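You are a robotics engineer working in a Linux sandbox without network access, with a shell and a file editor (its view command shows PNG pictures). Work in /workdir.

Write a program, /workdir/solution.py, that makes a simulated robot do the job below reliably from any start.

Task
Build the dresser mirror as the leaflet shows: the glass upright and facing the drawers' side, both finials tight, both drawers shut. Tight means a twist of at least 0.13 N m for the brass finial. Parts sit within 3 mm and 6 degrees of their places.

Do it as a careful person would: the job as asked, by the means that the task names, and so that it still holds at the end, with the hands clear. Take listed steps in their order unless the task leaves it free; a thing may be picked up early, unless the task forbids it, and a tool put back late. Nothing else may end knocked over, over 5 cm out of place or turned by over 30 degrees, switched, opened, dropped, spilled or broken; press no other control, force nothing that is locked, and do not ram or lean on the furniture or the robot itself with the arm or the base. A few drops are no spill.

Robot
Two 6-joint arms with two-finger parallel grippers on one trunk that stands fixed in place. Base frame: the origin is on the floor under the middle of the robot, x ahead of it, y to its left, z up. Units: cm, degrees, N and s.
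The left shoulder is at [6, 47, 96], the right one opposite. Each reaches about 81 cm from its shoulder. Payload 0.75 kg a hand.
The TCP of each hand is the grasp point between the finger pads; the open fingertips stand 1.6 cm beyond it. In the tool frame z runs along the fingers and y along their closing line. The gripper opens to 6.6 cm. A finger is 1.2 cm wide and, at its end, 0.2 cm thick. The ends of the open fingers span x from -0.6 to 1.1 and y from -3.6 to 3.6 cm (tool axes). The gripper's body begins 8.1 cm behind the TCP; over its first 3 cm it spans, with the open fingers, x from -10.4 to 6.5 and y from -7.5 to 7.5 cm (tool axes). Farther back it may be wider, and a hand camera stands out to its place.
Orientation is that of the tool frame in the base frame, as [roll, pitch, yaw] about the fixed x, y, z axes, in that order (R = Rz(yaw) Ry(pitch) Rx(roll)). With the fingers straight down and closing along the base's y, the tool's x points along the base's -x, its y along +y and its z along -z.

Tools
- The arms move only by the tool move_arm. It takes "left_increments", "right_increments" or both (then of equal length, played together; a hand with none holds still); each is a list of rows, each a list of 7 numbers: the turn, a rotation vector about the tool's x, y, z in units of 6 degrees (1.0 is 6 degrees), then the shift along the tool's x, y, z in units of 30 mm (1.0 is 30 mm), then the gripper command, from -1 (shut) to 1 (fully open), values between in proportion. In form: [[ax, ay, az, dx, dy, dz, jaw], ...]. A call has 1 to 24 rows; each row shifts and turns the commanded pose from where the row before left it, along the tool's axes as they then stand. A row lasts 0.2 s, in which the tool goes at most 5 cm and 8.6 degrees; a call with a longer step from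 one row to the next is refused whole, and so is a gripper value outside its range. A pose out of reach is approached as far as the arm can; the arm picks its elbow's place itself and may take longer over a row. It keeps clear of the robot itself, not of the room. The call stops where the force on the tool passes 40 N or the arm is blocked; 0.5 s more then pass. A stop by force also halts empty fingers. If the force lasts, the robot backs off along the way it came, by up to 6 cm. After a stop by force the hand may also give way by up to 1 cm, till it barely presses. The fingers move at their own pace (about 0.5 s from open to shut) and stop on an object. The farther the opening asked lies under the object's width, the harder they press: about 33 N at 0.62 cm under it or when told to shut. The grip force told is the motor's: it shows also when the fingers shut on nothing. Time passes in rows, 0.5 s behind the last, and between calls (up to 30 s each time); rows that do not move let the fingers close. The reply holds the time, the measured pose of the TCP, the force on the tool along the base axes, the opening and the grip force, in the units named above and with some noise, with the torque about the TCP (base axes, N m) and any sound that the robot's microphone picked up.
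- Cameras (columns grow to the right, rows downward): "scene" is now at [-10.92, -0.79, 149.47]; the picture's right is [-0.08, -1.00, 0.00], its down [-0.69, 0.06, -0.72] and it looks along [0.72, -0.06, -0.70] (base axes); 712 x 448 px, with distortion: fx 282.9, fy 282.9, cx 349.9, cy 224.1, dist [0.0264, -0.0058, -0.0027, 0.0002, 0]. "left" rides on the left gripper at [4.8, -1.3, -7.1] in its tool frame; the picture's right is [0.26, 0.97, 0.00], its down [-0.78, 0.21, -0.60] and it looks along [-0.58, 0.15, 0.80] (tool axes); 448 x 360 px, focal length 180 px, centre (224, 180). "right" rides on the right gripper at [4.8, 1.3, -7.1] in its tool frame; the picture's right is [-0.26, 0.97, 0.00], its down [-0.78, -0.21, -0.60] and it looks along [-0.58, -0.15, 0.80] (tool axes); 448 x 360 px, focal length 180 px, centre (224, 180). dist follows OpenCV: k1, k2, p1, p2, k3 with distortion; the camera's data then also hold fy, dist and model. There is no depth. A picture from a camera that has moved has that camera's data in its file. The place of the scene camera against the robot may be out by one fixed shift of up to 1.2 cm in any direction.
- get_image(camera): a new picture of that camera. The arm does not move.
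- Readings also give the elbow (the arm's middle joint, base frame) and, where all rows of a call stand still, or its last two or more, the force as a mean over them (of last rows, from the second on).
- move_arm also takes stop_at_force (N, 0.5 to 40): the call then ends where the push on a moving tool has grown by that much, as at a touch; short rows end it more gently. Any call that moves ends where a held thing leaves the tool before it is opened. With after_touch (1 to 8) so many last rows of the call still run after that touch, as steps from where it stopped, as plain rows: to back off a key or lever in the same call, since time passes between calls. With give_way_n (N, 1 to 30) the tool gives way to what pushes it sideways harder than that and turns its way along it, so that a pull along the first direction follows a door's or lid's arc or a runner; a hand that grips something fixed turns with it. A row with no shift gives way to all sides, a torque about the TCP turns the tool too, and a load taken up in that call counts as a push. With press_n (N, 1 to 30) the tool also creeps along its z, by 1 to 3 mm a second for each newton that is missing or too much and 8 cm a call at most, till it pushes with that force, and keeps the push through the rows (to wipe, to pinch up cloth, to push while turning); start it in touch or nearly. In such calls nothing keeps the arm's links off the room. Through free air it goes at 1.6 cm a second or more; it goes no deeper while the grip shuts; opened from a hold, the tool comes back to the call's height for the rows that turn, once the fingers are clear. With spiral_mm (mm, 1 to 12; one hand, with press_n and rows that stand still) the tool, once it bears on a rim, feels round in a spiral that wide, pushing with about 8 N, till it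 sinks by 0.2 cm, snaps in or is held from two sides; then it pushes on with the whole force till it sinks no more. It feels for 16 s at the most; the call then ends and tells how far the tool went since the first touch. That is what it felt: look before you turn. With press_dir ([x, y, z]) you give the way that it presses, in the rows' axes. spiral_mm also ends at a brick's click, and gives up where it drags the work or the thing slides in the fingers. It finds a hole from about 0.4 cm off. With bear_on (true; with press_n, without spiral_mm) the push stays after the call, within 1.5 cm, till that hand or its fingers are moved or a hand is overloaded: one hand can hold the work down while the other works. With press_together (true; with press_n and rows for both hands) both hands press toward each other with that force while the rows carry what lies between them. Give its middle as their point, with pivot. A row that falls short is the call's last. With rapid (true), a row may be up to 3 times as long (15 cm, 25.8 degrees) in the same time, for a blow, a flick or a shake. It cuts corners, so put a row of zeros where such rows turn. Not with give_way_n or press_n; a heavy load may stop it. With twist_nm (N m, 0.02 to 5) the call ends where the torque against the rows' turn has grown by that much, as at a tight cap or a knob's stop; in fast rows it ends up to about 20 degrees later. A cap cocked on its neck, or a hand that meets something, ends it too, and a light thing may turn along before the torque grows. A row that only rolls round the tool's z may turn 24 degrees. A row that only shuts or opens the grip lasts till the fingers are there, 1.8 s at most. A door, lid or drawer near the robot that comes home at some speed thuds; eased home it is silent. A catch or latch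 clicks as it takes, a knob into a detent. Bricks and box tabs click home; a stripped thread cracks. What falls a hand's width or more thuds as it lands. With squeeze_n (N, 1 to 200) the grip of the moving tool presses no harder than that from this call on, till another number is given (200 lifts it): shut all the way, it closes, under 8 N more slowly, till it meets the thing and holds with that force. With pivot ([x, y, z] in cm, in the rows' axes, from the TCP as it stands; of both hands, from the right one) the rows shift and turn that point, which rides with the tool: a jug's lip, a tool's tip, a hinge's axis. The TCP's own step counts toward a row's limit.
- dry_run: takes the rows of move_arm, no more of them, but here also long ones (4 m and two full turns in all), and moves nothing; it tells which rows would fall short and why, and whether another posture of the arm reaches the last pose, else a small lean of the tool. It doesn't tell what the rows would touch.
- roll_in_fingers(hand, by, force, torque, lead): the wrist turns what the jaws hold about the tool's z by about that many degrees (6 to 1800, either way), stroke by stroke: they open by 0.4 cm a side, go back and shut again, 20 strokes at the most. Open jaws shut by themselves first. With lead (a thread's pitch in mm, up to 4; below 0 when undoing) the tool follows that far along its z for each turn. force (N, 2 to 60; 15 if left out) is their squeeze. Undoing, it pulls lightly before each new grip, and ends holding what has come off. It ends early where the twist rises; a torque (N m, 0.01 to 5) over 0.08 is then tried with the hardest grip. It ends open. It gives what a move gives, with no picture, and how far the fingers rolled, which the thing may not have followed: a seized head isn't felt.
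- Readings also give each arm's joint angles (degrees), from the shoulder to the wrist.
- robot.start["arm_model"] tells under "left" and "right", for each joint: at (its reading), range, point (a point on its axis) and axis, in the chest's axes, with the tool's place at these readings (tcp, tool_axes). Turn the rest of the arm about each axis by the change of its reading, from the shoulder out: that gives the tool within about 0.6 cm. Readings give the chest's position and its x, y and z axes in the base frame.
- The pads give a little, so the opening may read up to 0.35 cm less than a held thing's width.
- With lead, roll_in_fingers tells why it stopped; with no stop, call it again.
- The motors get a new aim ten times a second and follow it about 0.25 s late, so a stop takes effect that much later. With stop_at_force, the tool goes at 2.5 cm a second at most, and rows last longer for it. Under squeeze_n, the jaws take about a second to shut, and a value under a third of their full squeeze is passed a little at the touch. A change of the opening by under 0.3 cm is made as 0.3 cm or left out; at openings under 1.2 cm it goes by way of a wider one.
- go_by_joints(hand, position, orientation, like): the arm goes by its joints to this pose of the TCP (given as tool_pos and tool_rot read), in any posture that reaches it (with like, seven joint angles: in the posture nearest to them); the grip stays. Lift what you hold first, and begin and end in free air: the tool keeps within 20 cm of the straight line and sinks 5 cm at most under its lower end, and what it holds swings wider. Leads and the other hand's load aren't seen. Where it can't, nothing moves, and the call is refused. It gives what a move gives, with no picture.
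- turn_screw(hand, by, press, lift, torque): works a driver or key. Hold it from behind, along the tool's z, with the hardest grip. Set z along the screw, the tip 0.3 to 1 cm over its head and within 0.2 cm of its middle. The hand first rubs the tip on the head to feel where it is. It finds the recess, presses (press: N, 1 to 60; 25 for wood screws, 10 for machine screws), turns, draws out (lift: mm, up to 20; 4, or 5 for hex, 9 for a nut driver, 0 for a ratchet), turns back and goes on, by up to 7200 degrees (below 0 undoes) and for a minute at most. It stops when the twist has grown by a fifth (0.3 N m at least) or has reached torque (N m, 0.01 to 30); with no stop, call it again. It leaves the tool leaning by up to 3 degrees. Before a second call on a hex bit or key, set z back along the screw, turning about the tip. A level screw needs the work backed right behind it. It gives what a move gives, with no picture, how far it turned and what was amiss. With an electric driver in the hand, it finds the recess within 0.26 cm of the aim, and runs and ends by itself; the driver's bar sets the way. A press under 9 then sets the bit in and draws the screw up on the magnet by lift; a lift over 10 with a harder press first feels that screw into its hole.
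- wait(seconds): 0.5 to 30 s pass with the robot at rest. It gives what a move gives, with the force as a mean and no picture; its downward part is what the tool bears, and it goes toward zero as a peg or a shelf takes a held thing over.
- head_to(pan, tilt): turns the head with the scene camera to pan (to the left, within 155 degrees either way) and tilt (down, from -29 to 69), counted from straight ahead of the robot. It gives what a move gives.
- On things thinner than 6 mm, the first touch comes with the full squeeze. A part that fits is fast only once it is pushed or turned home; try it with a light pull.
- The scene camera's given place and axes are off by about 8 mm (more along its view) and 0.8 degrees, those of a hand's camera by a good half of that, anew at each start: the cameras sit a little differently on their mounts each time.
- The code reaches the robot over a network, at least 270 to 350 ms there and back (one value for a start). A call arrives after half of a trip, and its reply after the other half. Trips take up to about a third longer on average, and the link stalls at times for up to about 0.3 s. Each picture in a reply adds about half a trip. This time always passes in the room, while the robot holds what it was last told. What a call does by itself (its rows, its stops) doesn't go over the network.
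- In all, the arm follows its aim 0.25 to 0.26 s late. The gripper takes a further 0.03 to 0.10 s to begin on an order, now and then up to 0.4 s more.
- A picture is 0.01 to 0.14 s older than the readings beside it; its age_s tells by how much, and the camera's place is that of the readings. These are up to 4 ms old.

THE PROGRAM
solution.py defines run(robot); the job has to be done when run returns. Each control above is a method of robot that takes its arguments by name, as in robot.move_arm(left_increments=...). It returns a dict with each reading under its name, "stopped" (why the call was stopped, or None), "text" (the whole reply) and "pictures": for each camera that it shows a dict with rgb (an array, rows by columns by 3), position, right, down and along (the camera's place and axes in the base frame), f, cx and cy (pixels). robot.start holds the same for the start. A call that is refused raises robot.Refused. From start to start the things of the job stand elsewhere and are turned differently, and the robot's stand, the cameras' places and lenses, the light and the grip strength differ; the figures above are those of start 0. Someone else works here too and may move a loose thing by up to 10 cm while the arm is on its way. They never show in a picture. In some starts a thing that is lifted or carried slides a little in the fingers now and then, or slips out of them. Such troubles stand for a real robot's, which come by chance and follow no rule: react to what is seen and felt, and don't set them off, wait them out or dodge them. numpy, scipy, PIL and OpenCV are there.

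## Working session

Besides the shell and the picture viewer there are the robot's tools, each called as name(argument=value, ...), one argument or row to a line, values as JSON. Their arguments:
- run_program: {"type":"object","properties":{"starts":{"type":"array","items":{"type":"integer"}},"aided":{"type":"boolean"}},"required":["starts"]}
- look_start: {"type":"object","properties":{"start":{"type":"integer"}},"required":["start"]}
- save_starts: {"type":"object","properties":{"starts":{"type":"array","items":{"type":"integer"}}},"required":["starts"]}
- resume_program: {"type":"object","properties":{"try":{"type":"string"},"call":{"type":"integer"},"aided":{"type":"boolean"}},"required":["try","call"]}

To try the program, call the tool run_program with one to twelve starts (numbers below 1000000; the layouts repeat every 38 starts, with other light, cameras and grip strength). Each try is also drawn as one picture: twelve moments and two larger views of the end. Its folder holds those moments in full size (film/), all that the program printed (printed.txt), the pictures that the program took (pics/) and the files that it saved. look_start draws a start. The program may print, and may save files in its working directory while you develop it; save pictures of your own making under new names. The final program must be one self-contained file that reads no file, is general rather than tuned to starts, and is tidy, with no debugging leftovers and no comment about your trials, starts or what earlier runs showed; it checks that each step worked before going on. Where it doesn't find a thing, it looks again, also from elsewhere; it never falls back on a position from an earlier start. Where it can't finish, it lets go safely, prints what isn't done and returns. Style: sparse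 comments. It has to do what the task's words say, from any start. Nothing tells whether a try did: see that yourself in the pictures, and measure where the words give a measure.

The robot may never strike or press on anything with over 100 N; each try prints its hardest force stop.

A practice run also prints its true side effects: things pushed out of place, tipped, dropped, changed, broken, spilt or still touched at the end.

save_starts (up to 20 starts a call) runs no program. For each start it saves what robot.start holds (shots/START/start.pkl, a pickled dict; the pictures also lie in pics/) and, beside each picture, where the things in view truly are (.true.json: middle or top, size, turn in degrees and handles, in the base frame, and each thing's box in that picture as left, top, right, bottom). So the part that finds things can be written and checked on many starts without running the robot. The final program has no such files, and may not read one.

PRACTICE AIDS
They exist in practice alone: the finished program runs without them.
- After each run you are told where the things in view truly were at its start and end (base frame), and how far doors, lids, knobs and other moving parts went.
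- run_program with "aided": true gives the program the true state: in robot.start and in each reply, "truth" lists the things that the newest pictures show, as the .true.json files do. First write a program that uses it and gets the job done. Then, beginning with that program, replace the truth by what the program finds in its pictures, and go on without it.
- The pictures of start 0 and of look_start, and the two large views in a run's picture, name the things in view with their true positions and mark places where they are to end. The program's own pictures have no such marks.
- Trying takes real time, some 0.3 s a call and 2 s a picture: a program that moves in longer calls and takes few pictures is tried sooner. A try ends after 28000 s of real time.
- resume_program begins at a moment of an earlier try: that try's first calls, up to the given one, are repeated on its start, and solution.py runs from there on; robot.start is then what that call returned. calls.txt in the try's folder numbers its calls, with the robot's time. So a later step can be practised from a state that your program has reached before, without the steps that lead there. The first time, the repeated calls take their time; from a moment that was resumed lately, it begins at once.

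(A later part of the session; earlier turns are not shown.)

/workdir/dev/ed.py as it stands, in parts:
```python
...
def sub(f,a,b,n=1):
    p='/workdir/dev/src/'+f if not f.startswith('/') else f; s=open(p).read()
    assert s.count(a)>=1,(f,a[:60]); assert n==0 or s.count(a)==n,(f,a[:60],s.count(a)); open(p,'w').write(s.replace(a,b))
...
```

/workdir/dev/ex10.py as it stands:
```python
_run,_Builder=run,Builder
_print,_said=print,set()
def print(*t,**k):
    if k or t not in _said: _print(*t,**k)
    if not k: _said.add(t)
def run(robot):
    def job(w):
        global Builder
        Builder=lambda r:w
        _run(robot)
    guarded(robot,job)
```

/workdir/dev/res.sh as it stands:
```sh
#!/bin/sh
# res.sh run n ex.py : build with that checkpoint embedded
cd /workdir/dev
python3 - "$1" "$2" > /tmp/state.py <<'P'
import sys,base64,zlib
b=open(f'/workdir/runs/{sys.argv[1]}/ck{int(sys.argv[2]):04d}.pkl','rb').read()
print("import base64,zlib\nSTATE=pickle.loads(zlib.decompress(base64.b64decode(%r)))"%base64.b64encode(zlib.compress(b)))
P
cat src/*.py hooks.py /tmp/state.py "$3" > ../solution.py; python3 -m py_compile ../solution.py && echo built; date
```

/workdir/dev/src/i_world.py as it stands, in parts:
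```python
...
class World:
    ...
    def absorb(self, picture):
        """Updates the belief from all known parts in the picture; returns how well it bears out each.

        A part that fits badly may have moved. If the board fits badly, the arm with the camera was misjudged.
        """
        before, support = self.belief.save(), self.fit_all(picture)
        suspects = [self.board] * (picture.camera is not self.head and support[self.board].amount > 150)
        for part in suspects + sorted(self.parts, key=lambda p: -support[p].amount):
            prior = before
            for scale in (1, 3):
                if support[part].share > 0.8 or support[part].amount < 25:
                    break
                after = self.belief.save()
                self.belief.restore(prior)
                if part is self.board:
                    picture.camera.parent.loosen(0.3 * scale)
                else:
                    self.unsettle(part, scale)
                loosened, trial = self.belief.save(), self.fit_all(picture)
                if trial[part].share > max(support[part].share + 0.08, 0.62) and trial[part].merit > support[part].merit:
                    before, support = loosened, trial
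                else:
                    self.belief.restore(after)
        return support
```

```bash
cd /workdir/dev && cat src/n_plinth.py src/p_build.py
```

```text
# ---------------------------------------------------------------- sliding the plinth within reach of both arms

SMALL = ("rail", "drawer", "finial")


def plinth_state(world):
    T = inv(world.board.pose()) @ world.plinth.pose()
    return np.array([T[0, 3], T[1, 3], 0, heading(T[:3, 0])])


def plinth_hull(world, states):
    """The plinth's box at these states, raised so that the board does not count as in its way."""
    return moved(world.board.pose() @ ground_poses(states), boxes([-11.2, 11.2, -5.2, 5.2, 0.4, PLINTH_TOP]))


def fixtures_and_their_parts(world):
    """Boxes that the plinth has to go round."""
    stay = [p for p in world.known() if p.kind in ("mirror", "upright") and not p.fitted]
    poses, halves = world.board.hull()
    return joined([(poses[1:], halves[1:])] + [p.hull() for p in stay])


def awkwardness(world, states):
    """Grows with the reach to the uprights, and as the drawers' side turns away, leaves the board or is too near."""
    poses = ground_poses(states)
    tops = apply(world.board.pose() @ poses, [(-MORTISE_X, MORTISE_Y, 0), (MORTISE_X, MORTISE_Y, 0)])
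    reach = np.linalg.norm(tops[..., :2] - SHOULDER[:2] * [(1, 1), (1, -1)], axis=-1).max(-1)
    overhang = -16 - apply(poses, [(-11.2, -5.2, 0), (11.2, -5.2, 0)])[..., 1].min(-1)
    return (np.maximum(reach, 51.5) + (wrap(states[..., 3]) / (12 * DEG)) ** 2 + 0.3 * np.maximum(overhang + 0.5, 0) ** 2
            + 0.8 * np.maximum(39.5 - tops[..., 0].min(-1), 0))


def work_spot(world):
    states = np.array([(x, y, 0, a * DEG) for x in np.arange(-15, 25, 0.5) for y in np.arange(-13, 2, 0.5)
                       for a in range(-12, 13, 4)])
    room = clearance(plinth_hull(world, states), fixtures_and_their_parts(world))
    states = states[room > 1.3]
    return states[(awkwardness(world, states) + 0.01 * states[:, 1] - 0.1 * room[room > 1.3]).argmin()]


def plan_slide(world, goal):
    """A way of the plinth's states to goal, the loose parts that lie in it, and an arm and grasp for its first stretch."""
    start, hard, rng = plinth_state(world), fixtures_and_their_parts(world), world.rng
    loose = [p for p in world.parts if p.known and p.kind in SMALL]
    tight, options = clearance(plinth_hull(world, start), hard), []
    turning = wrap(goal[3] - start[3])
    for n in range(300):
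        end = np.array([*goal[:3], start[3] + turning - 2 * math.pi * np.sign(turning) * (n % 2) * (abs(turning) > 2)])
        vias = start + np.sort(rng.random((2, 4)), axis=0) * (end - start) + rng.normal(0, (2.5, 2.5, 0, 0), (2, 4))
        corners = [start, *vias[:min(n // 2, 1 + (n > 100))], end]
        steps = [norm((b - a) * (1, 1, 0, 12)) for a, b in zip(corners, corners[1:])]
        way = np.vstack([np.linspace(a, b, math.ceil(d), endpoint=False)
                         for a, b, d in zip(corners, corners[1:], steps)] + [end])
        hull = plinth_hull(world, way)
        if clearance(hull, hard, 1.2).min() >= min(tight - 0.1, 1.1) and np.abs(way[:, 1]).max() < 13.5:
            hit = [p for p in loose if clearance(hull, p.hull(), 1.5).min() < 1.3]
            options.append((sum(steps) + 2 * len(steps) + 25 * len(hit), way, hit))
    grasps, fixed, plans = GRASPS["plinth"], world.obstacles(but=[world.plinth] + loose), []
    for cost, way, hit in sorted(options, key=lambda o: o[0])[:12]:
        poses = world.board.pose() @ ground_poses(way)
        tools = poses[:, None] @ grasps.tool
        q = np.array([inverse(arm.side, tools) for arm in world.arms])
        costs = strain(q) + np.array([strain(inverse(arm.side, tools @ shift(z=-3))) for arm in world.arms])
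        costs[:, 1:][np.abs(np.diff(q, axis=1)).max(-1) > 1] = np.inf
        for a, arm in enumerate(world.arms):
            ok = np.isfinite(costs[a])
            if ok.any():
                room = clearance(arm_boxes(arm.side, q[a][ok], np.broadcast_to(grasps.opening, ok.shape)[ok]), fixed, 1)
                costs[a][ok] += np.where(room > 0.7, 0, np.inf)
        stretches, first = [], 0
        while first < len(way) - 1:
            worst = np.maximum.accumulate(costs[:, first:], axis=1)
            count = np.isfinite(worst).sum(1)
            if count.max() < 2:
                break
            merit = count - 3 * np.where(np.isfinite(worst), worst, 0).max(1) - 3 * (grasps.cost + world.plinth.failures)
            a, g = np.unravel_index(np.where(count >= count.max() - 3 * (first + count.max() < len(way)), merit, -1e9).argmax(), merit.shape)
            stretches.append((world.arms[a], g, poses[first:first + max(count[a, g], 2)]))
            first += len(stretches[-1][2]) - 1
        else:
            plans.append((cost + 15 * len(stretches), way, hit, stretches))
    if not plans:
        raise Trouble("the plinth cannot be slid within reach")
    return min(plans, key=lambda p: p[0])[1:]


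# ---------------------------------------------------------------- the job

STUD_TOP = UPRIGHT_LENGTH + STUD
SEATS = {
    "upright": [shift(s * MORTISE_X, MORTISE_Y, PLINTH_TOP) @ turn(Z, (s > 0) * math.pi) for s in (1, -1)],
    "mirror": [shift(0, MORTISE_Y, PLINTH_TOP + GROOVE_END + 0.26 - PIN_Z)],
    "rail": [shift(0, MORTISE_Y, PLINTH_TOP + UPRIGHT_LENGTH)],
    "finial": [shift(s * MORTISE_X, MORTISE_Y, PLINTH_TOP + UPRIGHT_LENGTH + RAIL_BASE) for s in (1, -1)],
    "drawer": [shift(s * DRAWER_X, PLINTH_FRONT, DRAWER_Z) for s in (1, -1)],
}
# Offsets from the seat along the plinth's axes: where a part is first looked at, lined up, and let go.
APPROACHES = {"upright": [(0, 0, 5), (0, 0, 2.5), (0, 0, 0)],
              "mirror": [(0, -3.2, 8.9), (0, 0, 8.5), (0, 0, 0)],
              "rail": [(0, 0, 4.0), (0, 0, 2.85), (0, 0, 0)],
              "finial": [(0, 0, 2.8), (0, 0, 1.75), (0, 0, 0)],
              "drawer": [(0, -10.5, 1.5), (0, -9.1, 0.14), (0, -3.6, 0.1)]}
# The points of a part that have to meet their counterparts.
MATING = {"upright": [(0, 0, -TENON)], "mirror": [(s * 8.0, 0, PIN_Z) for s in BOTH], "finial": [(0, 0, 0)],
          "rail": [(s * MORTISE_X, 0, 0) for s in BOTH], "drawer": [(0, DRAWER_LENGTH, 1.5)]}


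# entry: how far from its seat a part first meets the others; beyond: how far the hand aims past the seat
Fitting = collections.namedtuple("Fitting", "direction tolerance entry beyond seated")
FITS = {"upright": Fitting(-Z, 0.13, TENON, 0.8, 0.25), "mirror": Fitting(-Z, 0.12, 7.78, 0.2, 0.6),
        "rail": Fitting(-Z, 0.09, STUD, 0.3, 0.25), "finial": Fitting(-Z, 0.07, STUD - RAIL_BASE, 0.0, 1.0),
        "drawer": Fitting(Y, 0.12, DRAWER_LENGTH, 0, 0.2)}
# Distance and slope from which the other hand watches.
VIEWS = {"upright": (15, 30), "mirror": (19, 35), "rail": (19, 30), "finial": (13, 15), "drawer": (15, 45)}
STROKE, TIGHT, FINIAL_DOWN = 320 * DEG, 0.17, 0.42
ORDER, MOST_STEPS = ("upright", "mirror", "rail", "finial", "drawer"), 20


def ways_to(part, plinth, seats):
    return np.array([plinth @ shifts(APPROACHES[part.kind]) @ T for seat in seats for T in alike(part, seat)])


class Builder(Handler):
    def place_plinth(self):
        for _ in range(10):
            goal = work_spot(self)
            if awkwardness(self, plinth_state(self)) < awkwardness(self, goal) + 1.2 + 0.4 * self.plinth.attempts:
                return
            way, hit, stretches = plan_slide(self, goal)
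            say('slide', plinth_state(self), goal, [p.kind for p in hit], [(a.name, g, len(p)) for a, g, p in stretches])
            final = self.board.pose() @ ground_poses(goal)
            poses, halves = plinth_hull(self, way)
            keep_off = [(poses[:, 0], np.tile(halves + 1, (len(way), 1))), moved(final, boxes([-15, 15, -22, 13, 0, 5]))]
            hit += [p for p in self.parts if p.kind in SMALL and p.known and p not in hit
                    and clearance(p.hull(), moved(final, boxes([-13.5, 13.5, -19, 12, 0, 5]))) < 0.5]
            for part in hit:
                self.bring(part, ways_to(part, final, SEATS[part.kind]), keep_off)
            if not hit:
                self.slide(*stretches[0])
        raise Trouble("the plinth does not come within reach")

    def slide(self, arm, g, poses):
        """Drags the plinth by the wall of a mortise."""
        plinth = self.plinth
        self.take(arm, plinth, g)
        plinth.attempts += 1
        start = arm.pose()
        path = inverse(arm.side, shift(z=-0.1) @ poses @ inv(poses[0]) @ start)
        if np.isnan(path).any():
            raise Trouble("the plinth cannot be dragged that far")
        for piece in np.array_split(path, math.ceil(len(path) / 9)):
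            arm.follow(arm.paced(np.vstack([arm.angles(), piece]), 1.0, 4.0))
            self.unsettle(plinth, 1)
            self.look(arm)
        # The plinth trails the hand, so the hand goes on by what is missing.
        missing = np.clip(gap(plinth.pose(), poses[-1]), -spread6((1, 1, 0), (0, 0, 5)), spread6((1, 1, 0), (0, 0, 5)))
        beyond = inverse(arm.side, nudged(plinth.pose(), missing) @ inv(plinth.pose()) @ forward(arm.side, path[-1]))
        if np.isfinite(beyond).all():
            arm.follow(arm.paced([path[-1], beyond], 0.5, 2))
        self.come_to_rest(plinth)
        self.let_go(arm, arm.grasp.opening, 3.0)
        self.look(arm)
        self.look()

    def seat_of(self, part):
        """Where the part belongs, given how the uprights really stand."""
        P = self.plinth.pose()
        T = P @ part.seat
        if part.kind in ("upright", "drawer"):
            return T
        top = (0, 0, UPRIGHT_LENGTH if part.kind == "mirror" else STUD_TOP)
        planned, real = np.moveaxis([(apply(P @ u.seat, top), apply(u.pose(), top)) for u in self.of_kind("upright")], 1, 0)
        if part.kind == "finial":
            return shift(*(real - planned)[np.linalg.norm(planned - T[:3, 3], axis=1).argmin()] * (1, 1, 0)) @ T
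        skewed = wrap(heading(real[1] - real[0]) - heading(planned[1] - planned[0]))
        return nudged(T, np.array([*(real - planned).mean(0)[:2], 0, 0, 0, skewed]))

    def misfit(self, part):
        """How far each mating point is from its place, along the plinth's axes."""
        points = MATING[part.kind]
        return (apply(part.pose(), points) - apply(self.seat_of(part), points)) @ self.plinth.pose()[:3, :3]

    def tool_at(self, arm, offset, tilt=np.zeros(3)):
        """The hand's pose for the held part at an offset from its seat, tilted about its first mating point."""
        R, seat = self.plinth.pose()[:3, :3], self.seat_of(arm.held)
        pivot = shift(*apply(seat, MATING[arm.held.kind][0]))
        return pose(rot(R @ tilt), R @ offset + pivot[:3, 3]) @ inv(pivot) @ seat @ inv(arm.held.mean)

    def look_twice(self, arm):
        self.look(arm)
        self.look(self.other(arm))
        if self.plinth.doubted:
            raise Trouble("the plinth is not where it was")

    def watch_joint(self, arm, gazes):
        """Brings the other hand's camera to bear on the held part's mating points, from a new direction."""
        part, helper = arm.held, self.other(arm)
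        lined_up = shift(*self.plinth.pose()[:3, :3] @ APPROACHES[part.kind][1]) @ self.seat_of(part)
        points = apply(lined_up, MATING[part.kind])
        # The holding hand's own camera tells least across its closing line.
        blind = heading(arm.pose()[:3, 1]) + math.pi / 2
        self.watch(helper, [*points, *(points - Z)], *VIEWS[part.kind], [(blind, 4)] + [(g, 2) for g in gazes[-1:]])
        gazes.append(heading(points.mean(0) - helper.camera.pose()[:3, 3]))
        say('  gaze off blind', round(abs(wrap(2 * (gazes[-1] - blind))) / 2 / DEG))
        self.look(helper)

    def present(self, part):
        """Brings a part to the start of its way in; returns the arm."""
        taken = [p.seat[0, 3] for p in self.of_kind(part.kind) if p.fitted and p is not part]
        seats = [T for T in SEATS[part.kind] if all(abs(T[0, 3] - x) > 1 for x in taken)]
        if part.kind == "upright" and part.attempts < 3:
            seats = seats[-1:]
        arm, k = self.bring(part, ways_to(part, self.plinth.pose(), seats))
        part.seat = [T for seat in seats for T in alike(part, seat)][k]
        self.go_to_pose(arm, self.tool_at(arm, APPROACHES[part.kind][0]))
        if not self.sits_well(arm):
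            raise Trouble(f"the {part.kind} has shifted in the fingers")
        return arm

    def line_up(self, arm, offset, tilt, tolerance):
        """Brings the held part to an offset from its seat, until both cameras agree that it is there."""
        part = arm.held
        direction = self.plinth.pose()[:3, :3] @ FITS[part.kind].direction
        for attempt in range(7):
            self.approach(arm, self.tool_at(arm, offset, tilt), direction, gain=2 / (attempt + 2.5))
            if not attempt:
                self.look_twice(arm)
            say('  lined', np.round(self.misfit(part) - offset, 2).tolist())
            if np.linalg.norm((self.misfit(part) - offset) / tolerance, axis=1).max() < 0.8 + 0.1 * attempt:
                return

    def advance(self, arm, tools, cm, keep_lead=False):
        """Moves the held part where it may touch, and looks where it has got to."""
        for start, end in zip(tools, tools[1:]):
            arm.follow(arm.line(end, cm, 1.5, start), keep_lead and start is tools[0])
            say('  felt', np.round(self.misfit(arm.held), 2).tolist())
        self.unsettle(self.plinth, 0.2)
        self.unsettle(arm.held, 0.5)
        self.look(self.other(arm))
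        self.look(arm)
        say('  misfit', np.round(self.misfit(arm.held), 2).tolist())

    def corner_first(self, arm, attempt):
        """Offsets and tilts by which one corner of the tenon dips into the mortise and slides into its corner."""
        outward = (arm.pose()[:3, 3] - SHOULDER * (1, arm.side, 1)) @ self.plinth.pose()[:3, :3]
        ways = [[(along * corner + (TENON + height) * Z, np.cross(Z, corner) * degrees * DEG)
                 for along, height, degrees in ((-0.25, 0.5, 5), (-0.25, -0.25, 5), (0.3, -0.5, 5), (0.15, -0.9, 0))]
                for corner in sorted((x * X + y * Y for x in BOTH for y in BOTH), key=lambda c: -c @ outward)]
        ways = [way for way in ways if all(self.has_room(arm, self.tool_at(arm, *stop)) for stop in way)]
        return ways[attempt // 2 % len(ways)] if ways else None

    def enter(self, arm):
        """Starts the held part into its place; returns the offset that it has reached."""
        part, fit, gazes = arm.held, FITS[arm.held.kind], []
        lined_up, direction = np.array(APPROACHES[part.kind][1]), fit.direction
        for attempt, wander in enumerate([(0, 0), (0, 0), (0, 0), (0, 1), (0, -1), (1, 0), (-1, 0)]):
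            if attempt:
                arm.follow(arm.line(self.tool_at(arm, lined_up - direction)))
            for fitted in self.parts:
                if fitted.fitted:
                    self.unsettle(fitted, 0.3)
            if attempt < 3 or attempt == 5:
                self.watch_joint(arm, gazes)
            if part.kind == "mirror" and not attempt:
                self.approach(arm, self.tool_at(arm, (0, -2.4, 8.7)), -Z)
                self.look_twice(arm)
            start = lined_up + 1.2 * fit.tolerance * (wander @ np.eye(3)[direction == 0])
            straight = [(start, np.zeros(3)), (start + direction * (0.7 - start @ direction - fit.entry), np.zeros(3))]
            way = part.kind == "upright" and self.corner_first(arm, attempt) or straight
            self.line_up(arm, *way[0], np.where(direction == 0, fit.tolerance, 0.3))
            checkpoint(self, 'lined')
            self.advance(arm, [self.tool_at(arm, *stop) for stop in way], 0.25, keep_lead=True)
            if (-self.misfit(part) @ direction).max() < fit.entry - 0.3:
                return self.misfit(part).mean(0)
        raise Trouble(f"the {part.kind} does not go into its place")

    def draw_out(self, arm):
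        """Takes the held part straight back if it is some way into its place."""
        fit, offset = FITS[arm.held.kind], self.misfit(arm.held).mean(0)
        out = -offset @ fit.direction
        if norm(np.cross(offset, fit.direction)) < 1.5 and out < fit.entry + 1.5:
            back = self.plinth.pose()[:3, :3] @ fit.direction * (out - fit.entry - 1.5)
            arm.follow(arm.line(shift(*back) @ arm.pose(), 0.5))

    def jostled(self, scale=0.3):
        """Allows for a touch of the plinth and of what is fitted to it."""
        self.unsettle(self.plinth, scale)
        for part in self.parts:
            if part.fitted:
                self.unsettle(part, 1)

    def release(self, arm):
        """Lets go of a part that sits in its place, and looks how it stays."""
        part = arm.held
        part.attach(self.plinth)
        part.fitted = True
        self.jostled()
        self.let_go(arm, arm.grasp.opening)
        self.look_twice(arm)
        say('  released', deg6(gap(part.seat, part.mean)))

    def lower_into_place(self, part):
        """Upright, mirror, rail and finial: lines the part up, presses it down and lets go."""
        arm, fit = self.present(part), FITS[part.kind]
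        reached = self.enter(arm)
        for extra in (0, 0.5, 1):
            end = reached * (1, 1, 0) - Z * (fit.beyond + extra)
            self.advance(arm, [self.tool_at(arm, reached), self.tool_at(arm, end)], 0.4)
            reached = self.misfit(part).mean(0)
            if self.misfit(part)[:, 2].max() < fit.seated:
                return self.release(arm)
        raise Trouble(f"the {part.kind} does not go all the way down")

    def wound_up(self, arm, part):
        """The grasp on a finial from above and on the wrist's axis, rolled back for a full stroke."""
        grasp, foot = nth(GRASPS["finial"], 0), pose(None, part.pose()[:3, 3])
        toward, pick = unit(np.cross(Z, SHOULDER * (1, arm.side, 1) - foot[:3, 3])), grasp.pick @ shift(PAD_X)
        leaning = np.array([foot @ turn(toward, lean * DEG) for lean in range(8)])
        q = inverse(arm.side, shift(z=2.2) @ leaning @ pick)
        k = (strain(q * (1, 1, 1, 1, 1, 0)) + 0.4 * np.arange(8)).argmin()
        if np.isnan(q[k]).any():
            raise Trouble("the finial is out of reach from above")
        return grasp._replace(pick=inv(part.pose()) @ leaning[k] @ turn(Z, STROKE / 2 - arm.side * q[k, 5]) @ pick)

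    def stroke(self, arm, part, trying):
        """One turn of the wrist with a finial, or a short slow one to try it; returns whether it withstood the twist."""
        grasp = nth(GRASPS["finial"], 0)
        rolled, firm = arm.screw(*((45 * DEG, 4 * DEG) if trying else (STROKE, 15 * DEG)), TIGHT)
        gripped = abs(arm.opening - grasp.width) < 0.3
        if firm and gripped:
            arm.bear_down(0.9)
            say('  bore', arm.pose()[:3, 3], DEV['reply'][arm.name+'_contact_force'])
        arm.wind_back(-rolled, grasp.opening)
        part.mean = part.mean @ shift(z=-PITCH * gripped * rolled / (2 * math.pi))
        return firm and gripped

    def tighten(self, part):
        """Screws a finial down, stroke by stroke, until it sits on the rail and twice withstands the twist."""
        arm, grasp, firm, doubts = self.nearest_arm(part.middle()), nth(GRASPS["finial"], 0), 0, 0
        self.reach_for(arm, part, self.wound_up(arm, part), STAND_OFF, 2.2)
        for _ in range(14):
            firm = firm + 1 if self.stroke(arm, part, firm > 0) else 0
            self.jostled(1)
            self.look(arm)
            doubts = doubts + 1 if part.doubted else 0
            say('  finial', np.round(self.misfit(part), 2))
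            if firm >= 2 and self.misfit(part)[0, 2] < FINIAL_DOWN and not doubts:
                return self.let_go(arm, grasp.opening, 3.0)
            if firm >= 4 or doubts >= 2:
                break
            for attempt in range(3):
                goal = part.pose() @ self.wound_up(arm, part).pick
                self.approach(arm, goal, -Z, gain=0.6)
                if norm(gap(arm.pose(), goal)[:3] / (0.15, 0.15, 0.3)) < 1:
                    break
        self.let_go(arm, grasp.opening, 3.0)
        raise Trouble("the finial does not screw down")

    def put_in(self, part):
        """Slides a drawer in as far as the fingers let it go."""
        arm = self.present(part)
        reached = self.enter(arm)
        self.advance(arm, [self.tool_at(arm, reached), self.tool_at(arm, APPROACHES["drawer"][2])], 0.6)
        if self.misfit(part)[0, 1] < -4.6:
            raise Trouble("the drawer sticks")
        self.release(arm)

    def push_home(self, part):
        """Pushes a drawer until the gap behind its front is seen to be closed."""
        way = self.plinth.pose() @ shifts(np.outer((self.misfit(part)[0, 1] - 2.5, 0), Y)) @ part.seat
        openings, fixed = np.full(len(PUSHES), PUSH_OPENING), self.obstacles(but=[part])
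        costs = np.array([grasp_costs(arm, PUSHES, openings, way[None], fixed)[0] for arm in self.arms])
        if not np.isfinite(costs).any():
            raise Trouble("no hand can push the drawer home")
        a, g = np.unravel_index((costs + 0.2 * np.arange(len(PUSHES))).argmin(), costs.shape)
        arm = self.arms[a]
        say('push', arm.name, g, costs.min())

        def tool(y):
            return self.plinth.pose() @ shift(y=y) @ part.seat @ PUSHES[g]

        self.withdraw(self.other(arm))
        arm.jaw = PUSH_OPENING
        self.go_to_pose(arm, way[0] @ PUSHES[g])
        self.confirm(arm, part)
        for beyond in (0.5, 0.8, 1.2):
            start = tool(self.misfit(part)[0, 1] - 0.8)
            self.approach(arm, start, self.plinth.pose()[:3, 1])
            arm.follow(arm.line(tool(beyond), 0.3, start=start), keep_lead=True)
            reached = min(gap(tool(0), arm.pose())[:3] @ self.plinth.pose()[:3, 1], 0)
            say('  pushed', deg6(gap(tool(0), arm.pose())))
            arm.follow(arm.line(tool(reached - 3)))
            part.reset(self.plinth, shift(y=reached - 0.1) @ part.seat, spread6((0.1, 0.3, 0.06), 0.7))
            self.unsettle(self.plinth, 1)
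            self.look(arm)
            say('  shut', deg6(gap(part.seat, part.mean)))
            if self.misfit(part)[0, 1] > -0.15 and not part.doubted:
                return
        raise Trouble("the drawer does not shut")

    def inspect(self, part):
        """Looks at a fitted part from up to three sides, until a picture bears it out."""
        arm, gazes = self.nearest_arm(part.middle()), []
        self.withdraw(self.other(arm))
        for _ in range(3):
            self.unsettle(part, 1)
            self.watch(arm, part.landmarks(), 20, 35, gazes)
            gazes.append((heading(part.middle() - arm.camera.pose()[:3, 3]), 3))
            support = self.look(arm).support[part]
            say('  inspect', part.kind, support)
            part.doubted = support.amount < 15 or support.share < 0.58
            if not part.doubted:
                return

    def empty(self, arm):
        part = arm.held
        if part is self.plinth or part and not arm.holds():
            self.come_to_rest(part, 3 * FLAT)
            part.doubted = True
            self.let_go(arm, arm.grasp.opening, 3.0)
        elif part:
            try:
                if part.seat is not None:
                    self.draw_out(arm)
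                self.put_away(arm)
            except Trouble:
                if arm.holds():
                    self.set_down(arm)
                self.empty(arm)

    def regain(self, afresh):
        """After trouble: empties the hands and finds what is in doubt."""
        for arm in self.arms:
            self.empty(arm)
        if afresh:
            self.start_afresh()
        if not self.board.known:
            self.find_board()
        for part in self.parts:
            if part.doubted and part.fitted:
                self.inspect(part)
            if part.doubted:
                part.known = part.fitted = part.done = False
        self.survey()

    def start_afresh(self):
        """Drops what is known of the arms' errors and the loose parts, since a wrong belief may be in the way."""
        for arm in self.arms:
            arm.joints.loosen(0.5)
        self.head.loosen(spread6(0.5, 0.5))
        self.board.known = False
        for part in self.parts:
            part.failures = np.minimum(part.failures, 2)
            if not part.fitted and (part is not self.plinth or not any(p.fitted for p in self.parts)):
                part.known = False

    def check(self):
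        """Looks the finished piece over from both sides, and takes back what is not right."""
        for arm in self.arms:
            self.withdraw(self.other(arm))
            self.watch(arm, np.vstack([p.middle() for p in self.parts]), 27, 35)
            self.jostled()
            self.look(arm)
        for arm in self.arms:
            self.withdraw(arm)
        self.look()
        for part in self.parts[1:]:
            off = gap(part.seat, part.mean)
            say('  final', part.kind, deg6(off), part.doubted)
            part.done = not part.doubted and (part.kind != "drawer" or off[1] > -0.25)

    def step(self):
        """Does the next thing on the leaflet."""
        left = [p for p in self.parts[1:] if not p.done]
        part = min(left, key=lambda p: (ORDER.index(p.kind), not p.fitted, p.attempts, p.middle()[0]))
        part.attempts += 1
        for needed in (self.plinth, part):
            if not needed.known:
                raise Trouble(f"the {needed.kind} is not in sight")
        if not any(p.fitted for p in self.parts):
            self.place_plinth()
        if part.kind == "drawer":
            if not part.fitted:
                self.put_in(part)
            self.push_home(part)
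        else:
            if not part.fitted:
                self.lower_into_place(part)
            if part.kind == "finial":
                self.tighten(part)
        part.done = True
        if len(left) == 1:
            self.check()

    def unfinished(self):
        return [p.kind for p in self.parts[1:] if not p.done]


def run(robot):
    builder, setbacks = Builder(robot), (Trouble, robot.Refused, ValueError, np.linalg.LinAlgError)
    in_a_row = 0
    for _ in range(MOST_STEPS):
        try:
            builder.regain(afresh=in_a_row % 3 == 2)
            checkpoint(builder, 'step')
            builder.step()
            in_a_row = 0
        except setbacks as setback:
            in_a_row += 1
            say('TROUBLE', setback if isinstance(setback, Trouble) else traceback.format_exc())
            print(f"Trying again: {setback}.")
        if not builder.unfinished():
            break
    for action, arm in itertools.product((builder.empty, builder.withdraw), builder.arms):
        with contextlib.suppress(*setbacks):
            action(arm)
    print("Not done: " + ", ".join(builder.unfinished()) if builder.unfinished() else "The dresser mirror is built.")
```

```bash
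cd /workdir/dev && cat hooks.py off.py tries.py t6.py ed.py; ls /workdir/runs | tail -20
```

```text
# ---- dev only
import pickle, time, traceback, os
np.set_printoptions(precision=2,suppress=True,linewidth=200)
LOG=open('log.txt','w'); DEV=dict(calls=0,pics=0,truth=None,t0=time.process_time())
def say(*a): print(f"[{DEV['calls']}]",*a,file=LOG,flush=True)
def deg6(d): return np.round(d/[1,1,1,DEG,DEG,DEG],2)
def truth_items(tr):
    out=[]; by=[t for t in tr if 'board' in t['name']]; byaw=by[0]['yaw']*DEG
    for t in tr:
        n=t['name'].split()[-1]; c=np.array(t['centre'],float); B=pose(rot(Z*t['yaw']*DEG),[c[0],c[1],74.9])
        if n in('plinth','rail','mirror','board'): out.append((n,B))
        if n=='drawer' and t['tilt']==0: out.append((n,B@shift(0,-3.25,0)))
        if n=='upright': out.append((n,pose(frame(rot(Z*byaw)@-X,Z),c)@shift(z=-8.45)))
    return out
_call=World.call
def call(self,name,**a):
    r=_call(self,name,**a); DEV['calls']+=1; DEV['reply']=r
    if 'truth' in r and name=='get_image': DEV['truth']=r['truth']
    opts={k:v for k,v in a.items() if 'increments' not in k}
    if name!='get_image':
        t=' '.join(l for l in r['text'].split('\n') if not l.startswith(('left_','right_','chest','head pan','clock','hardest','stops so')) and 'joints allow' not in l)
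        if t.strip() or name=='roll_in_fingers': say(name,opts if name=='roll_in_fingers' else '','|',t[:600],[k for k in r if not k.startswith(('left','right','chest'))] if name=='roll_in_fingers' else '')
    return r
World.call=call
def overlay(w,pic,tag=''):
    im=cv2.resize((255*(pic.rgb[...,::-1]/255.)**.7).astype(np.uint8),None,fx=2,fy=2,interpolation=cv2.INTER_CUBIC)
    frames,items=w.placed(); C=pic.camera.pose()
    for k,f in enumerate(frames):
        if isinstance(f,Part):
            o=Outline(pic,C,items,k)
            if len(o.points):
                for u,v in pic.project(C,apply(f.pose(),o.points))[::2]: im[max(int(2*v+.5),0):int(2*v+2.5),max(int(2*u+.5),0):int(2*u+2.5)]=(0,255,0)
    cv2.putText(im,f"{DEV['calls']} {tag}",(5,20),0,.7,(0,255,255),2)
    cv2.imwrite(f"o{DEV['calls']:04d}.jpg",im,[1,85])
def versus_truth(w,parts):
    out=''
    if DEV['truth']:
        for p in parts:
            cs=[t for t in DEV['truth'] if t['name'].split()[-1]==p.kind]
            if cs and p.known:
                m=p.middle(); t=min(cs,key=lambda t:norm(m-t['centre'])); out+=f" {p.kind[:3]} err{np.round(m-t['centre'],1)} t{t['tilt']}"
    return out
_absorb=World.absorb
def absorb(self,pic):
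    before=pickle.dumps(state_of(self)); r=_absorb(self,pic)
    if self.robot and hasattr(self.robot,'move_arm'):
        pickle.dump(dict(before=before,after=pickle.dumps(state_of(self)),png=cv2.imencode('.png',pic.rgb)[1],f=pic.f,centre=pic.centre,told=pic.told,camera=self.belief.nodes.index(pic.camera),truth=DEV['truth'],
            support={self.belief.nodes.index(k):tuple(v) for k,v in r.items()}),open(f"l{DEV['calls']:04d}.pkl",'wb'))
    else: return r
    who=[a.name for a in self.arms if a.camera is pic.camera] or ['head']
    say('look',who[0],' '.join(f"{p.kind[:3]}:{s.share:.2f}/{s.amount:.0f}" for p,s in r.items() if s.amount),versus_truth(self,[a.held for a in self.arms if a.held]+[self.plinth]))
    overlay(self,pic,who[0]); return r
World.absorb=absorb
_find=find
def find(w,part,pictures,near=None,share=0.68):
    t=time.process_time(); r=_find(w,part,pictures,near,share)
    say('find',part.kind,r,[(round(t[0]),round(float(t[1]),2)) for t in w.trials[:3]],part.middle(),versus_truth(w,[part]),'%.1fs'%(time.process_time()-t)); return r
def checkpoint(w,name):
    pickle.dump(state_of(w),open(f"ck{DEV['calls']:04d}.pkl",'wb')); say('CHECKPOINT',name,DEV.get('reply',{}).get('clock'))
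def state_of(w):
    return dict(P=w.belief.P,means=[n.mean for n in w.belief.nodes],parents=[w.belief.nodes.index(n.parent) if getattr(n,'parent',None) else None for n in w.belief.nodes],
      parts=[{k:v for k,v in vars(p).items() if k not in('belief','parent','mean','slot','shape','boxes')} for p in [w.board]+w.parts],
      arms=[dict(aim=a.aim,lead=a.lead,trim=a.trim,jaw=a.jaw,adrift=a.adrift,opening=a.opening,read=a.joints.read,held=w.parts.index(a.held) if a.held else None,grasp=tuple(a.grasp) if a.grasp else None) for a in w.arms],
      head_told=w.head_told,white={w.belief.nodes.index(k):v for k,v in w.white.items()},calls=DEV['calls'])
def restore(cls,robot,state):
    class Dummy: start=None
    keep=Arm.take_reading; Arm.take_reading=lambda s,r:None; w=cls(robot); Arm.take_reading=keep
    w.belief.P=state['P']
    for n,m,p in zip(w.belief.nodes,state['means'],state['parents']):
        n.mean=m
        if isinstance(n,Frame): n.parent=None if p is None else w.belief.nodes[p]
    for p,d in zip([w.board]+w.parts,state['parts']): vars(p).update({k:v for k,v in d.items() if k!='failures' or v.shape==p.failures.shape})
    for a,d in zip(w.arms,state['arms']):
        a.aim,a.lead,a.trim,a.jaw,a.opening,a.joints.read=d['aim'],d['lead'],d['trim'],d['jaw'],d['opening'],d['read']
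        a.adrift=True; a.held=None if d['held'] is None else w.parts[d['held']]; a.grasp=Grasp(*d['grasp']) if d['grasp'] else None
    w.head_told=state['head_told']; w.white={w.belief.nodes[k]:v for k,v in state['white'].items()}; DEV['calls']=state['calls']
    return w
_follow=Arm.follow
def follow(self,path,keep_lead=False):
    r=_follow(self,path,keep_lead); G=forward(self.side,np.asarray(path)[-1])
    say('  mv',self.name[0],len(path),'at',np.round(self.pose()[:3,3],1),'miss',deg6(gap(G,self.pose())),'F',DEV['reply'][self.name+'_contact_force'],'w',self.opening); return r
Arm.follow=follow
_set_jaw=Arm.set_jaw
def set_jaw(self,o,**k):
    r=_set_jaw(self,o,**k); say('  jaw',self.name[0],round(float(o),2),'->',self.opening,DEV['reply'][self.name+'_finger_force'],self.pose()[:3,3]); return r
Arm.set_jaw=set_jaw
_anchor=Arm.anchor
def anchor(self):
    T=self.pose(); n=DEV['calls']; _anchor(self); d=deg6(gap(T,self.pose()))
    if n==DEV['calls']: say('  ANCHOR REFUSED')
    elif np.abs(d[:3]).max()>.15 or np.abs(d[3:]).max()>.5: say('  anchor moved',d)
Arm.anchor=anchor
def guarded(robot,job):
    w=restore(Builder,robot,STATE) if 'STATE' in globals() else Builder(robot)
    if 'STATE' in globals():
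        for a in w.arms:
            for s,f in a.fingers.items(): f.mean=shift(y=s*a.opening/2)
    try: job(w)
    except Exception:
        say(traceback.format_exc()); print(traceback.format_exc()[-200:])
    checkpoint(w,'end'); say('cpu',time.process_time()-DEV['t0'])
from lib import *
def boot(g):
    load(g); exec(open('/workdir/dev/hooks.py').read().replace("LOG=open('log.txt','w')","LOG=sys.stdout"),g)
    class Rb: start=None
    g['world_at']=lambda run,n: g['restore'](g['Builder'],Rb(),pickle.load(open(f'/workdir/runs/{run}/ck{n:04d}.pkl','rb')))
    def look_at(run,n,which='after'):
        import cv2
        d=pickle.load(open(f'/workdir/runs/{run}/l{n:04d}.pkl','rb')); w=g['restore'](g['Builder'],Rb(),pickle.loads(d[which])); T=d['told']
        p=g['Picture'](dict(rgb=cv2.imdecode(d['png'],1),f=d['f'],cx=d['centre'][0]+.5,cy=d['centre'][1]+.5,along=T[:3,2],right=T[:3,0],position=T[:3,3]))
        for a in w.arms:
            for s,f in a.fingers.items(): f.mean=g['shift'](y=s*a.opening/2)
        p.camera=w.belief.nodes[d['camera']]; w.balance(p); p.d=d; return w,p
    g['look_at']=look_at
import glob,re,sys,collections
tot=collections.defaultdict(list)
for f in sorted(glob.glob(f'/workdir/runs/{sys.argv[1]}_*/log.txt')):
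    kind=None; n=0; out=[]
    for l in open(f):
        m=re.search(r'\] plan (\w+) ',l)
        if m: kind=m.group(1)
        if 'CHECKPOINT lined' in l: n+=1
        if 'released' in l or ('TROUBLE' in l and n): out.append(f"{kind[:3]}{n}{'!' if 'TROUBLE' in l else ''}"); tot[kind].append(n); n=0
    print(f.split('/')[-2],' '.join(out))
import sys,re; sys.path.insert(0,'/tmp')
from t3 import *
import t3
out=[]
t3.say=lambda *a: out.append(' '.join(map(str,a[1:]))) if a[0] in('plan','noplan') else None
class Done(Exception): pass
class Fake(Builder):
    def take(s,arm,part,g,stand_off=5): s.now=part
    def lift(s,*a): return True
    def sits_well(s,*a): return True
    def look(s,*a): pass
    def lay_down(s,arm,T): s.now.mean=inv(s.board.pose())@T
    def slide(s,arm,g,poses): s.plinth.mean=inv(s.board.pose())@poses[-1]; out.append('SLIDE '+arm.name[0])
    def go_to_pose(s,*a): raise Done
    def tool_at(s,*a): return None
for s in map(int,sys.argv[1:]):
    w=ideal(s); w.__class__=Fake; t0=time.time(); del out[:]
    try: w.place_plinth()
    except Trouble as e: print(s,'PLINTH',e,out); continue
    for kind in ("upright", "mirror", "rail", "finial", "drawer"):
        for n in range(5):
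            left=[p for p in w.of_kind(kind) if p.known and not p.fitted]
            if not left: break
            part=min(left,key=lambda p:(p.attempts,p.middle()[0])); part.attempts+=1
            try: w.present(part)
            except Trouble as e: out.append('FAIL')
            except Done:
                part.parent=w.plinth; part.mean=part.seat; part.fitted=True
                if kind=='finial': out[-1]+=' lean%.0f'%(angle_between(part.seat[:3,2],Z)/DEG)
    print(s,sum(p.known for p in w.parts),'OK' if all(p.fitted for p in w.parts[1:] if p.known) else 'BAD',' | '.join(re.sub(r'spot.*','>',o).replace('cost ','').replace('take ','t').replace(' direct','').replace('upright','up').replace('left','L').replace('right ','R ') for o in out),'%.0fs'%(time.time()-t0),flush=True)
import re
def sub(f,a,b,n=1):
    p='/workdir/dev/src/'+f if not f.startswith('/') else f; s=open(p).read()
    assert s.count(a)>=1,(f,a[:60]); assert n==0 or s.count(a)==n,(f,a[:60],s.count(a)); open(p,'w').write(s.replace(a,b))
def between(f,a,b,new):
    p='/workdir/dev/src/'+f; s=open(p).read(); i=s.index(a); j=s.index(b,i) if b else len(s); open(p,'w').write(s[:i]+new+s[j:])
018_start26
018_start31
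018_start7
019_start7
020_start2
021_start2
022_start0
022_start1
022_start13
022_start2
022_start20
022_start26
022_start3
022_start31
022_start4
022_start7
023_start13
024_start13
025_start13
026_start13
```

```bash
cd /workdir/dev && ./res.sh 022_start13 298 ex10.py
```

```text
built
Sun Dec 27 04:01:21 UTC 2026
```

resume_program(
  try="022_start13",
  call=298,
  aided=true,
)

```text
start 13: the program ran to its end; ended at 742 s after 3 calls; force stops 0; side effects: none; picture: runs/027_start13/film.png
truly, at the start (base frame, cm): mirror plinth middle [57.0, -5.0, 77.8], turned -90.0 degrees; mirror upright middle [41.5, 19.5, 76.8], turned -55.0 degrees; trinket drawer middle [63.7, 21.6, 76.7], turned 117.0 degrees; mirror upright middle [47.5, 19.5, 76.8], turned -55.0 degrees; trinket drawer middle [41.2, -20.6, 76.7], turned -108.0 degrees; framed mirror middle [63.5, -30.0, 82.0], turned -90.0 degrees; crest rail middle [54.5, -30.0, 76.7], turned -90.0 degrees; brass finial middle [40.4, -33.5, 76.1], turned -106.0 degrees; brass finial middle [36.9, -38.5, 76.1], turned -147.0 degrees; mirror project board middle [52.0, -5.0, 75.2], turned -90.0 degrees
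truly, at the end (base frame, cm): mirror plinth middle [40.9, -3.8, 77.8], turned -91.0 degrees; mirror upright middle [42.3, 5.0, 89.1], turned -91.0 degrees; trinket drawer middle [63.7, 21.6, 76.7], turned 117.0 degrees; mirror upright middle [42.0, -12.6, 89.1], turned 87.0 degrees; trinket drawer middle [49.7, -62.6, 75.8], turned 172.0 degrees; framed mirror middle [42.1, -3.7, 89.4], turned -91.0 degrees; crest rail middle [42.2, -3.8, 99.0], turned -91.0 degrees; brass finial middle [42.0, -12.6, 100.2], turned -130.0 degrees; brass finial middle [37.0, -38.7, 76.1], turned -63.0 degrees; mirror project board middle [52.0, -5.0, 75.2], turned -90.0 degrees
pport[self.board].amount > 150)
               ~~~~~~~~~~~~~^~~~~~~~~~~~~~~~~~~~~~~~~~~~~~~~~~~~~~~~~~~~~~~~~~~~~~~~~~~~~~~~~~~~~~~~
TypeError: can't multiply sequence by non-int of type 'numpy.bool'
```

```bash
cd /workdir/dev && python3 - <<'E'
import sys; sys.path.insert(0,'/workdir/dev')
from ed import *
sub('i_world.py',"suspects = [self.board] * (picture.camera is not self.head and support[self.board].amount > 150)","suspects = [self.board] if picture.camera is not self.head and support[self.board].amount > 150 else []")
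E
./res.sh 022_start13 298 ex10.py
```

```text
built
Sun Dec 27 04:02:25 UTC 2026
```

resume_program(
  try="022_start13",
  call=298,
  aided=true,
)

```text
start 13: the program ran to its end; ended at 1531 s after 316 calls; force stops 0; side effects: none; picture: runs/028_start13/film.png
truly, at the start (base frame, cm): mirror plinth middle [57.0, -5.0, 77.8], turned -90.0 degrees; mirror upright middle [41.5, 19.5, 76.8], turned -55.0 degrees; trinket drawer middle [63.7, 21.6, 76.7], turned 117.0 degrees; mirror upright middle [47.5, 19.5, 76.8], turned -55.0 degrees; trinket drawer middle [41.2, -20.6, 76.7], turned -108.0 degrees; framed mirror middle [63.5, -30.0, 82.0], turned -90.0 degrees; crest rail middle [54.5, -30.0, 76.7], turned -90.0 degrees; brass finial middle [40.4, -33.5, 76.1], turned -106.0 degrees; brass finial middle [36.9, -38.5, 76.1], turned -147.0 degrees; mirror project board middle [52.0, -5.0, 75.2], turned -90.0 degrees
truly, at the end (base frame, cm): mirror plinth middle [40.9, -2.7, 77.8], turned -90.0 degrees; mirror upright middle [42.1, 6.1, 89.2], turned -92.0 degrees; trinket drawer middle [39.0, 0.8, 78.1], turned -90.0 degrees; mirror upright middle [42.2, -11.4, 89.1], turned 89.0 degrees; trinket drawer middle [39.0, -6.1, 78.1], turned -90.0 degrees; framed mirror middle [42.1, -2.7, 89.4], turned -89.0 degrees; crest rail middle [42.2, -2.6, 99.0], turned -89.0 degrees; brass finial middle [42.2, -11.4, 100.2], turned -128.0 degrees; brass finial middle [42.1, 6.1, 100.2], turned 166.0 degrees
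Trying again: the left arm has no place to look from.
Trying again: the plinth is not where it was.
Trying again: no grasp brings the drawer to its place.
The dresser mirror is built.
```

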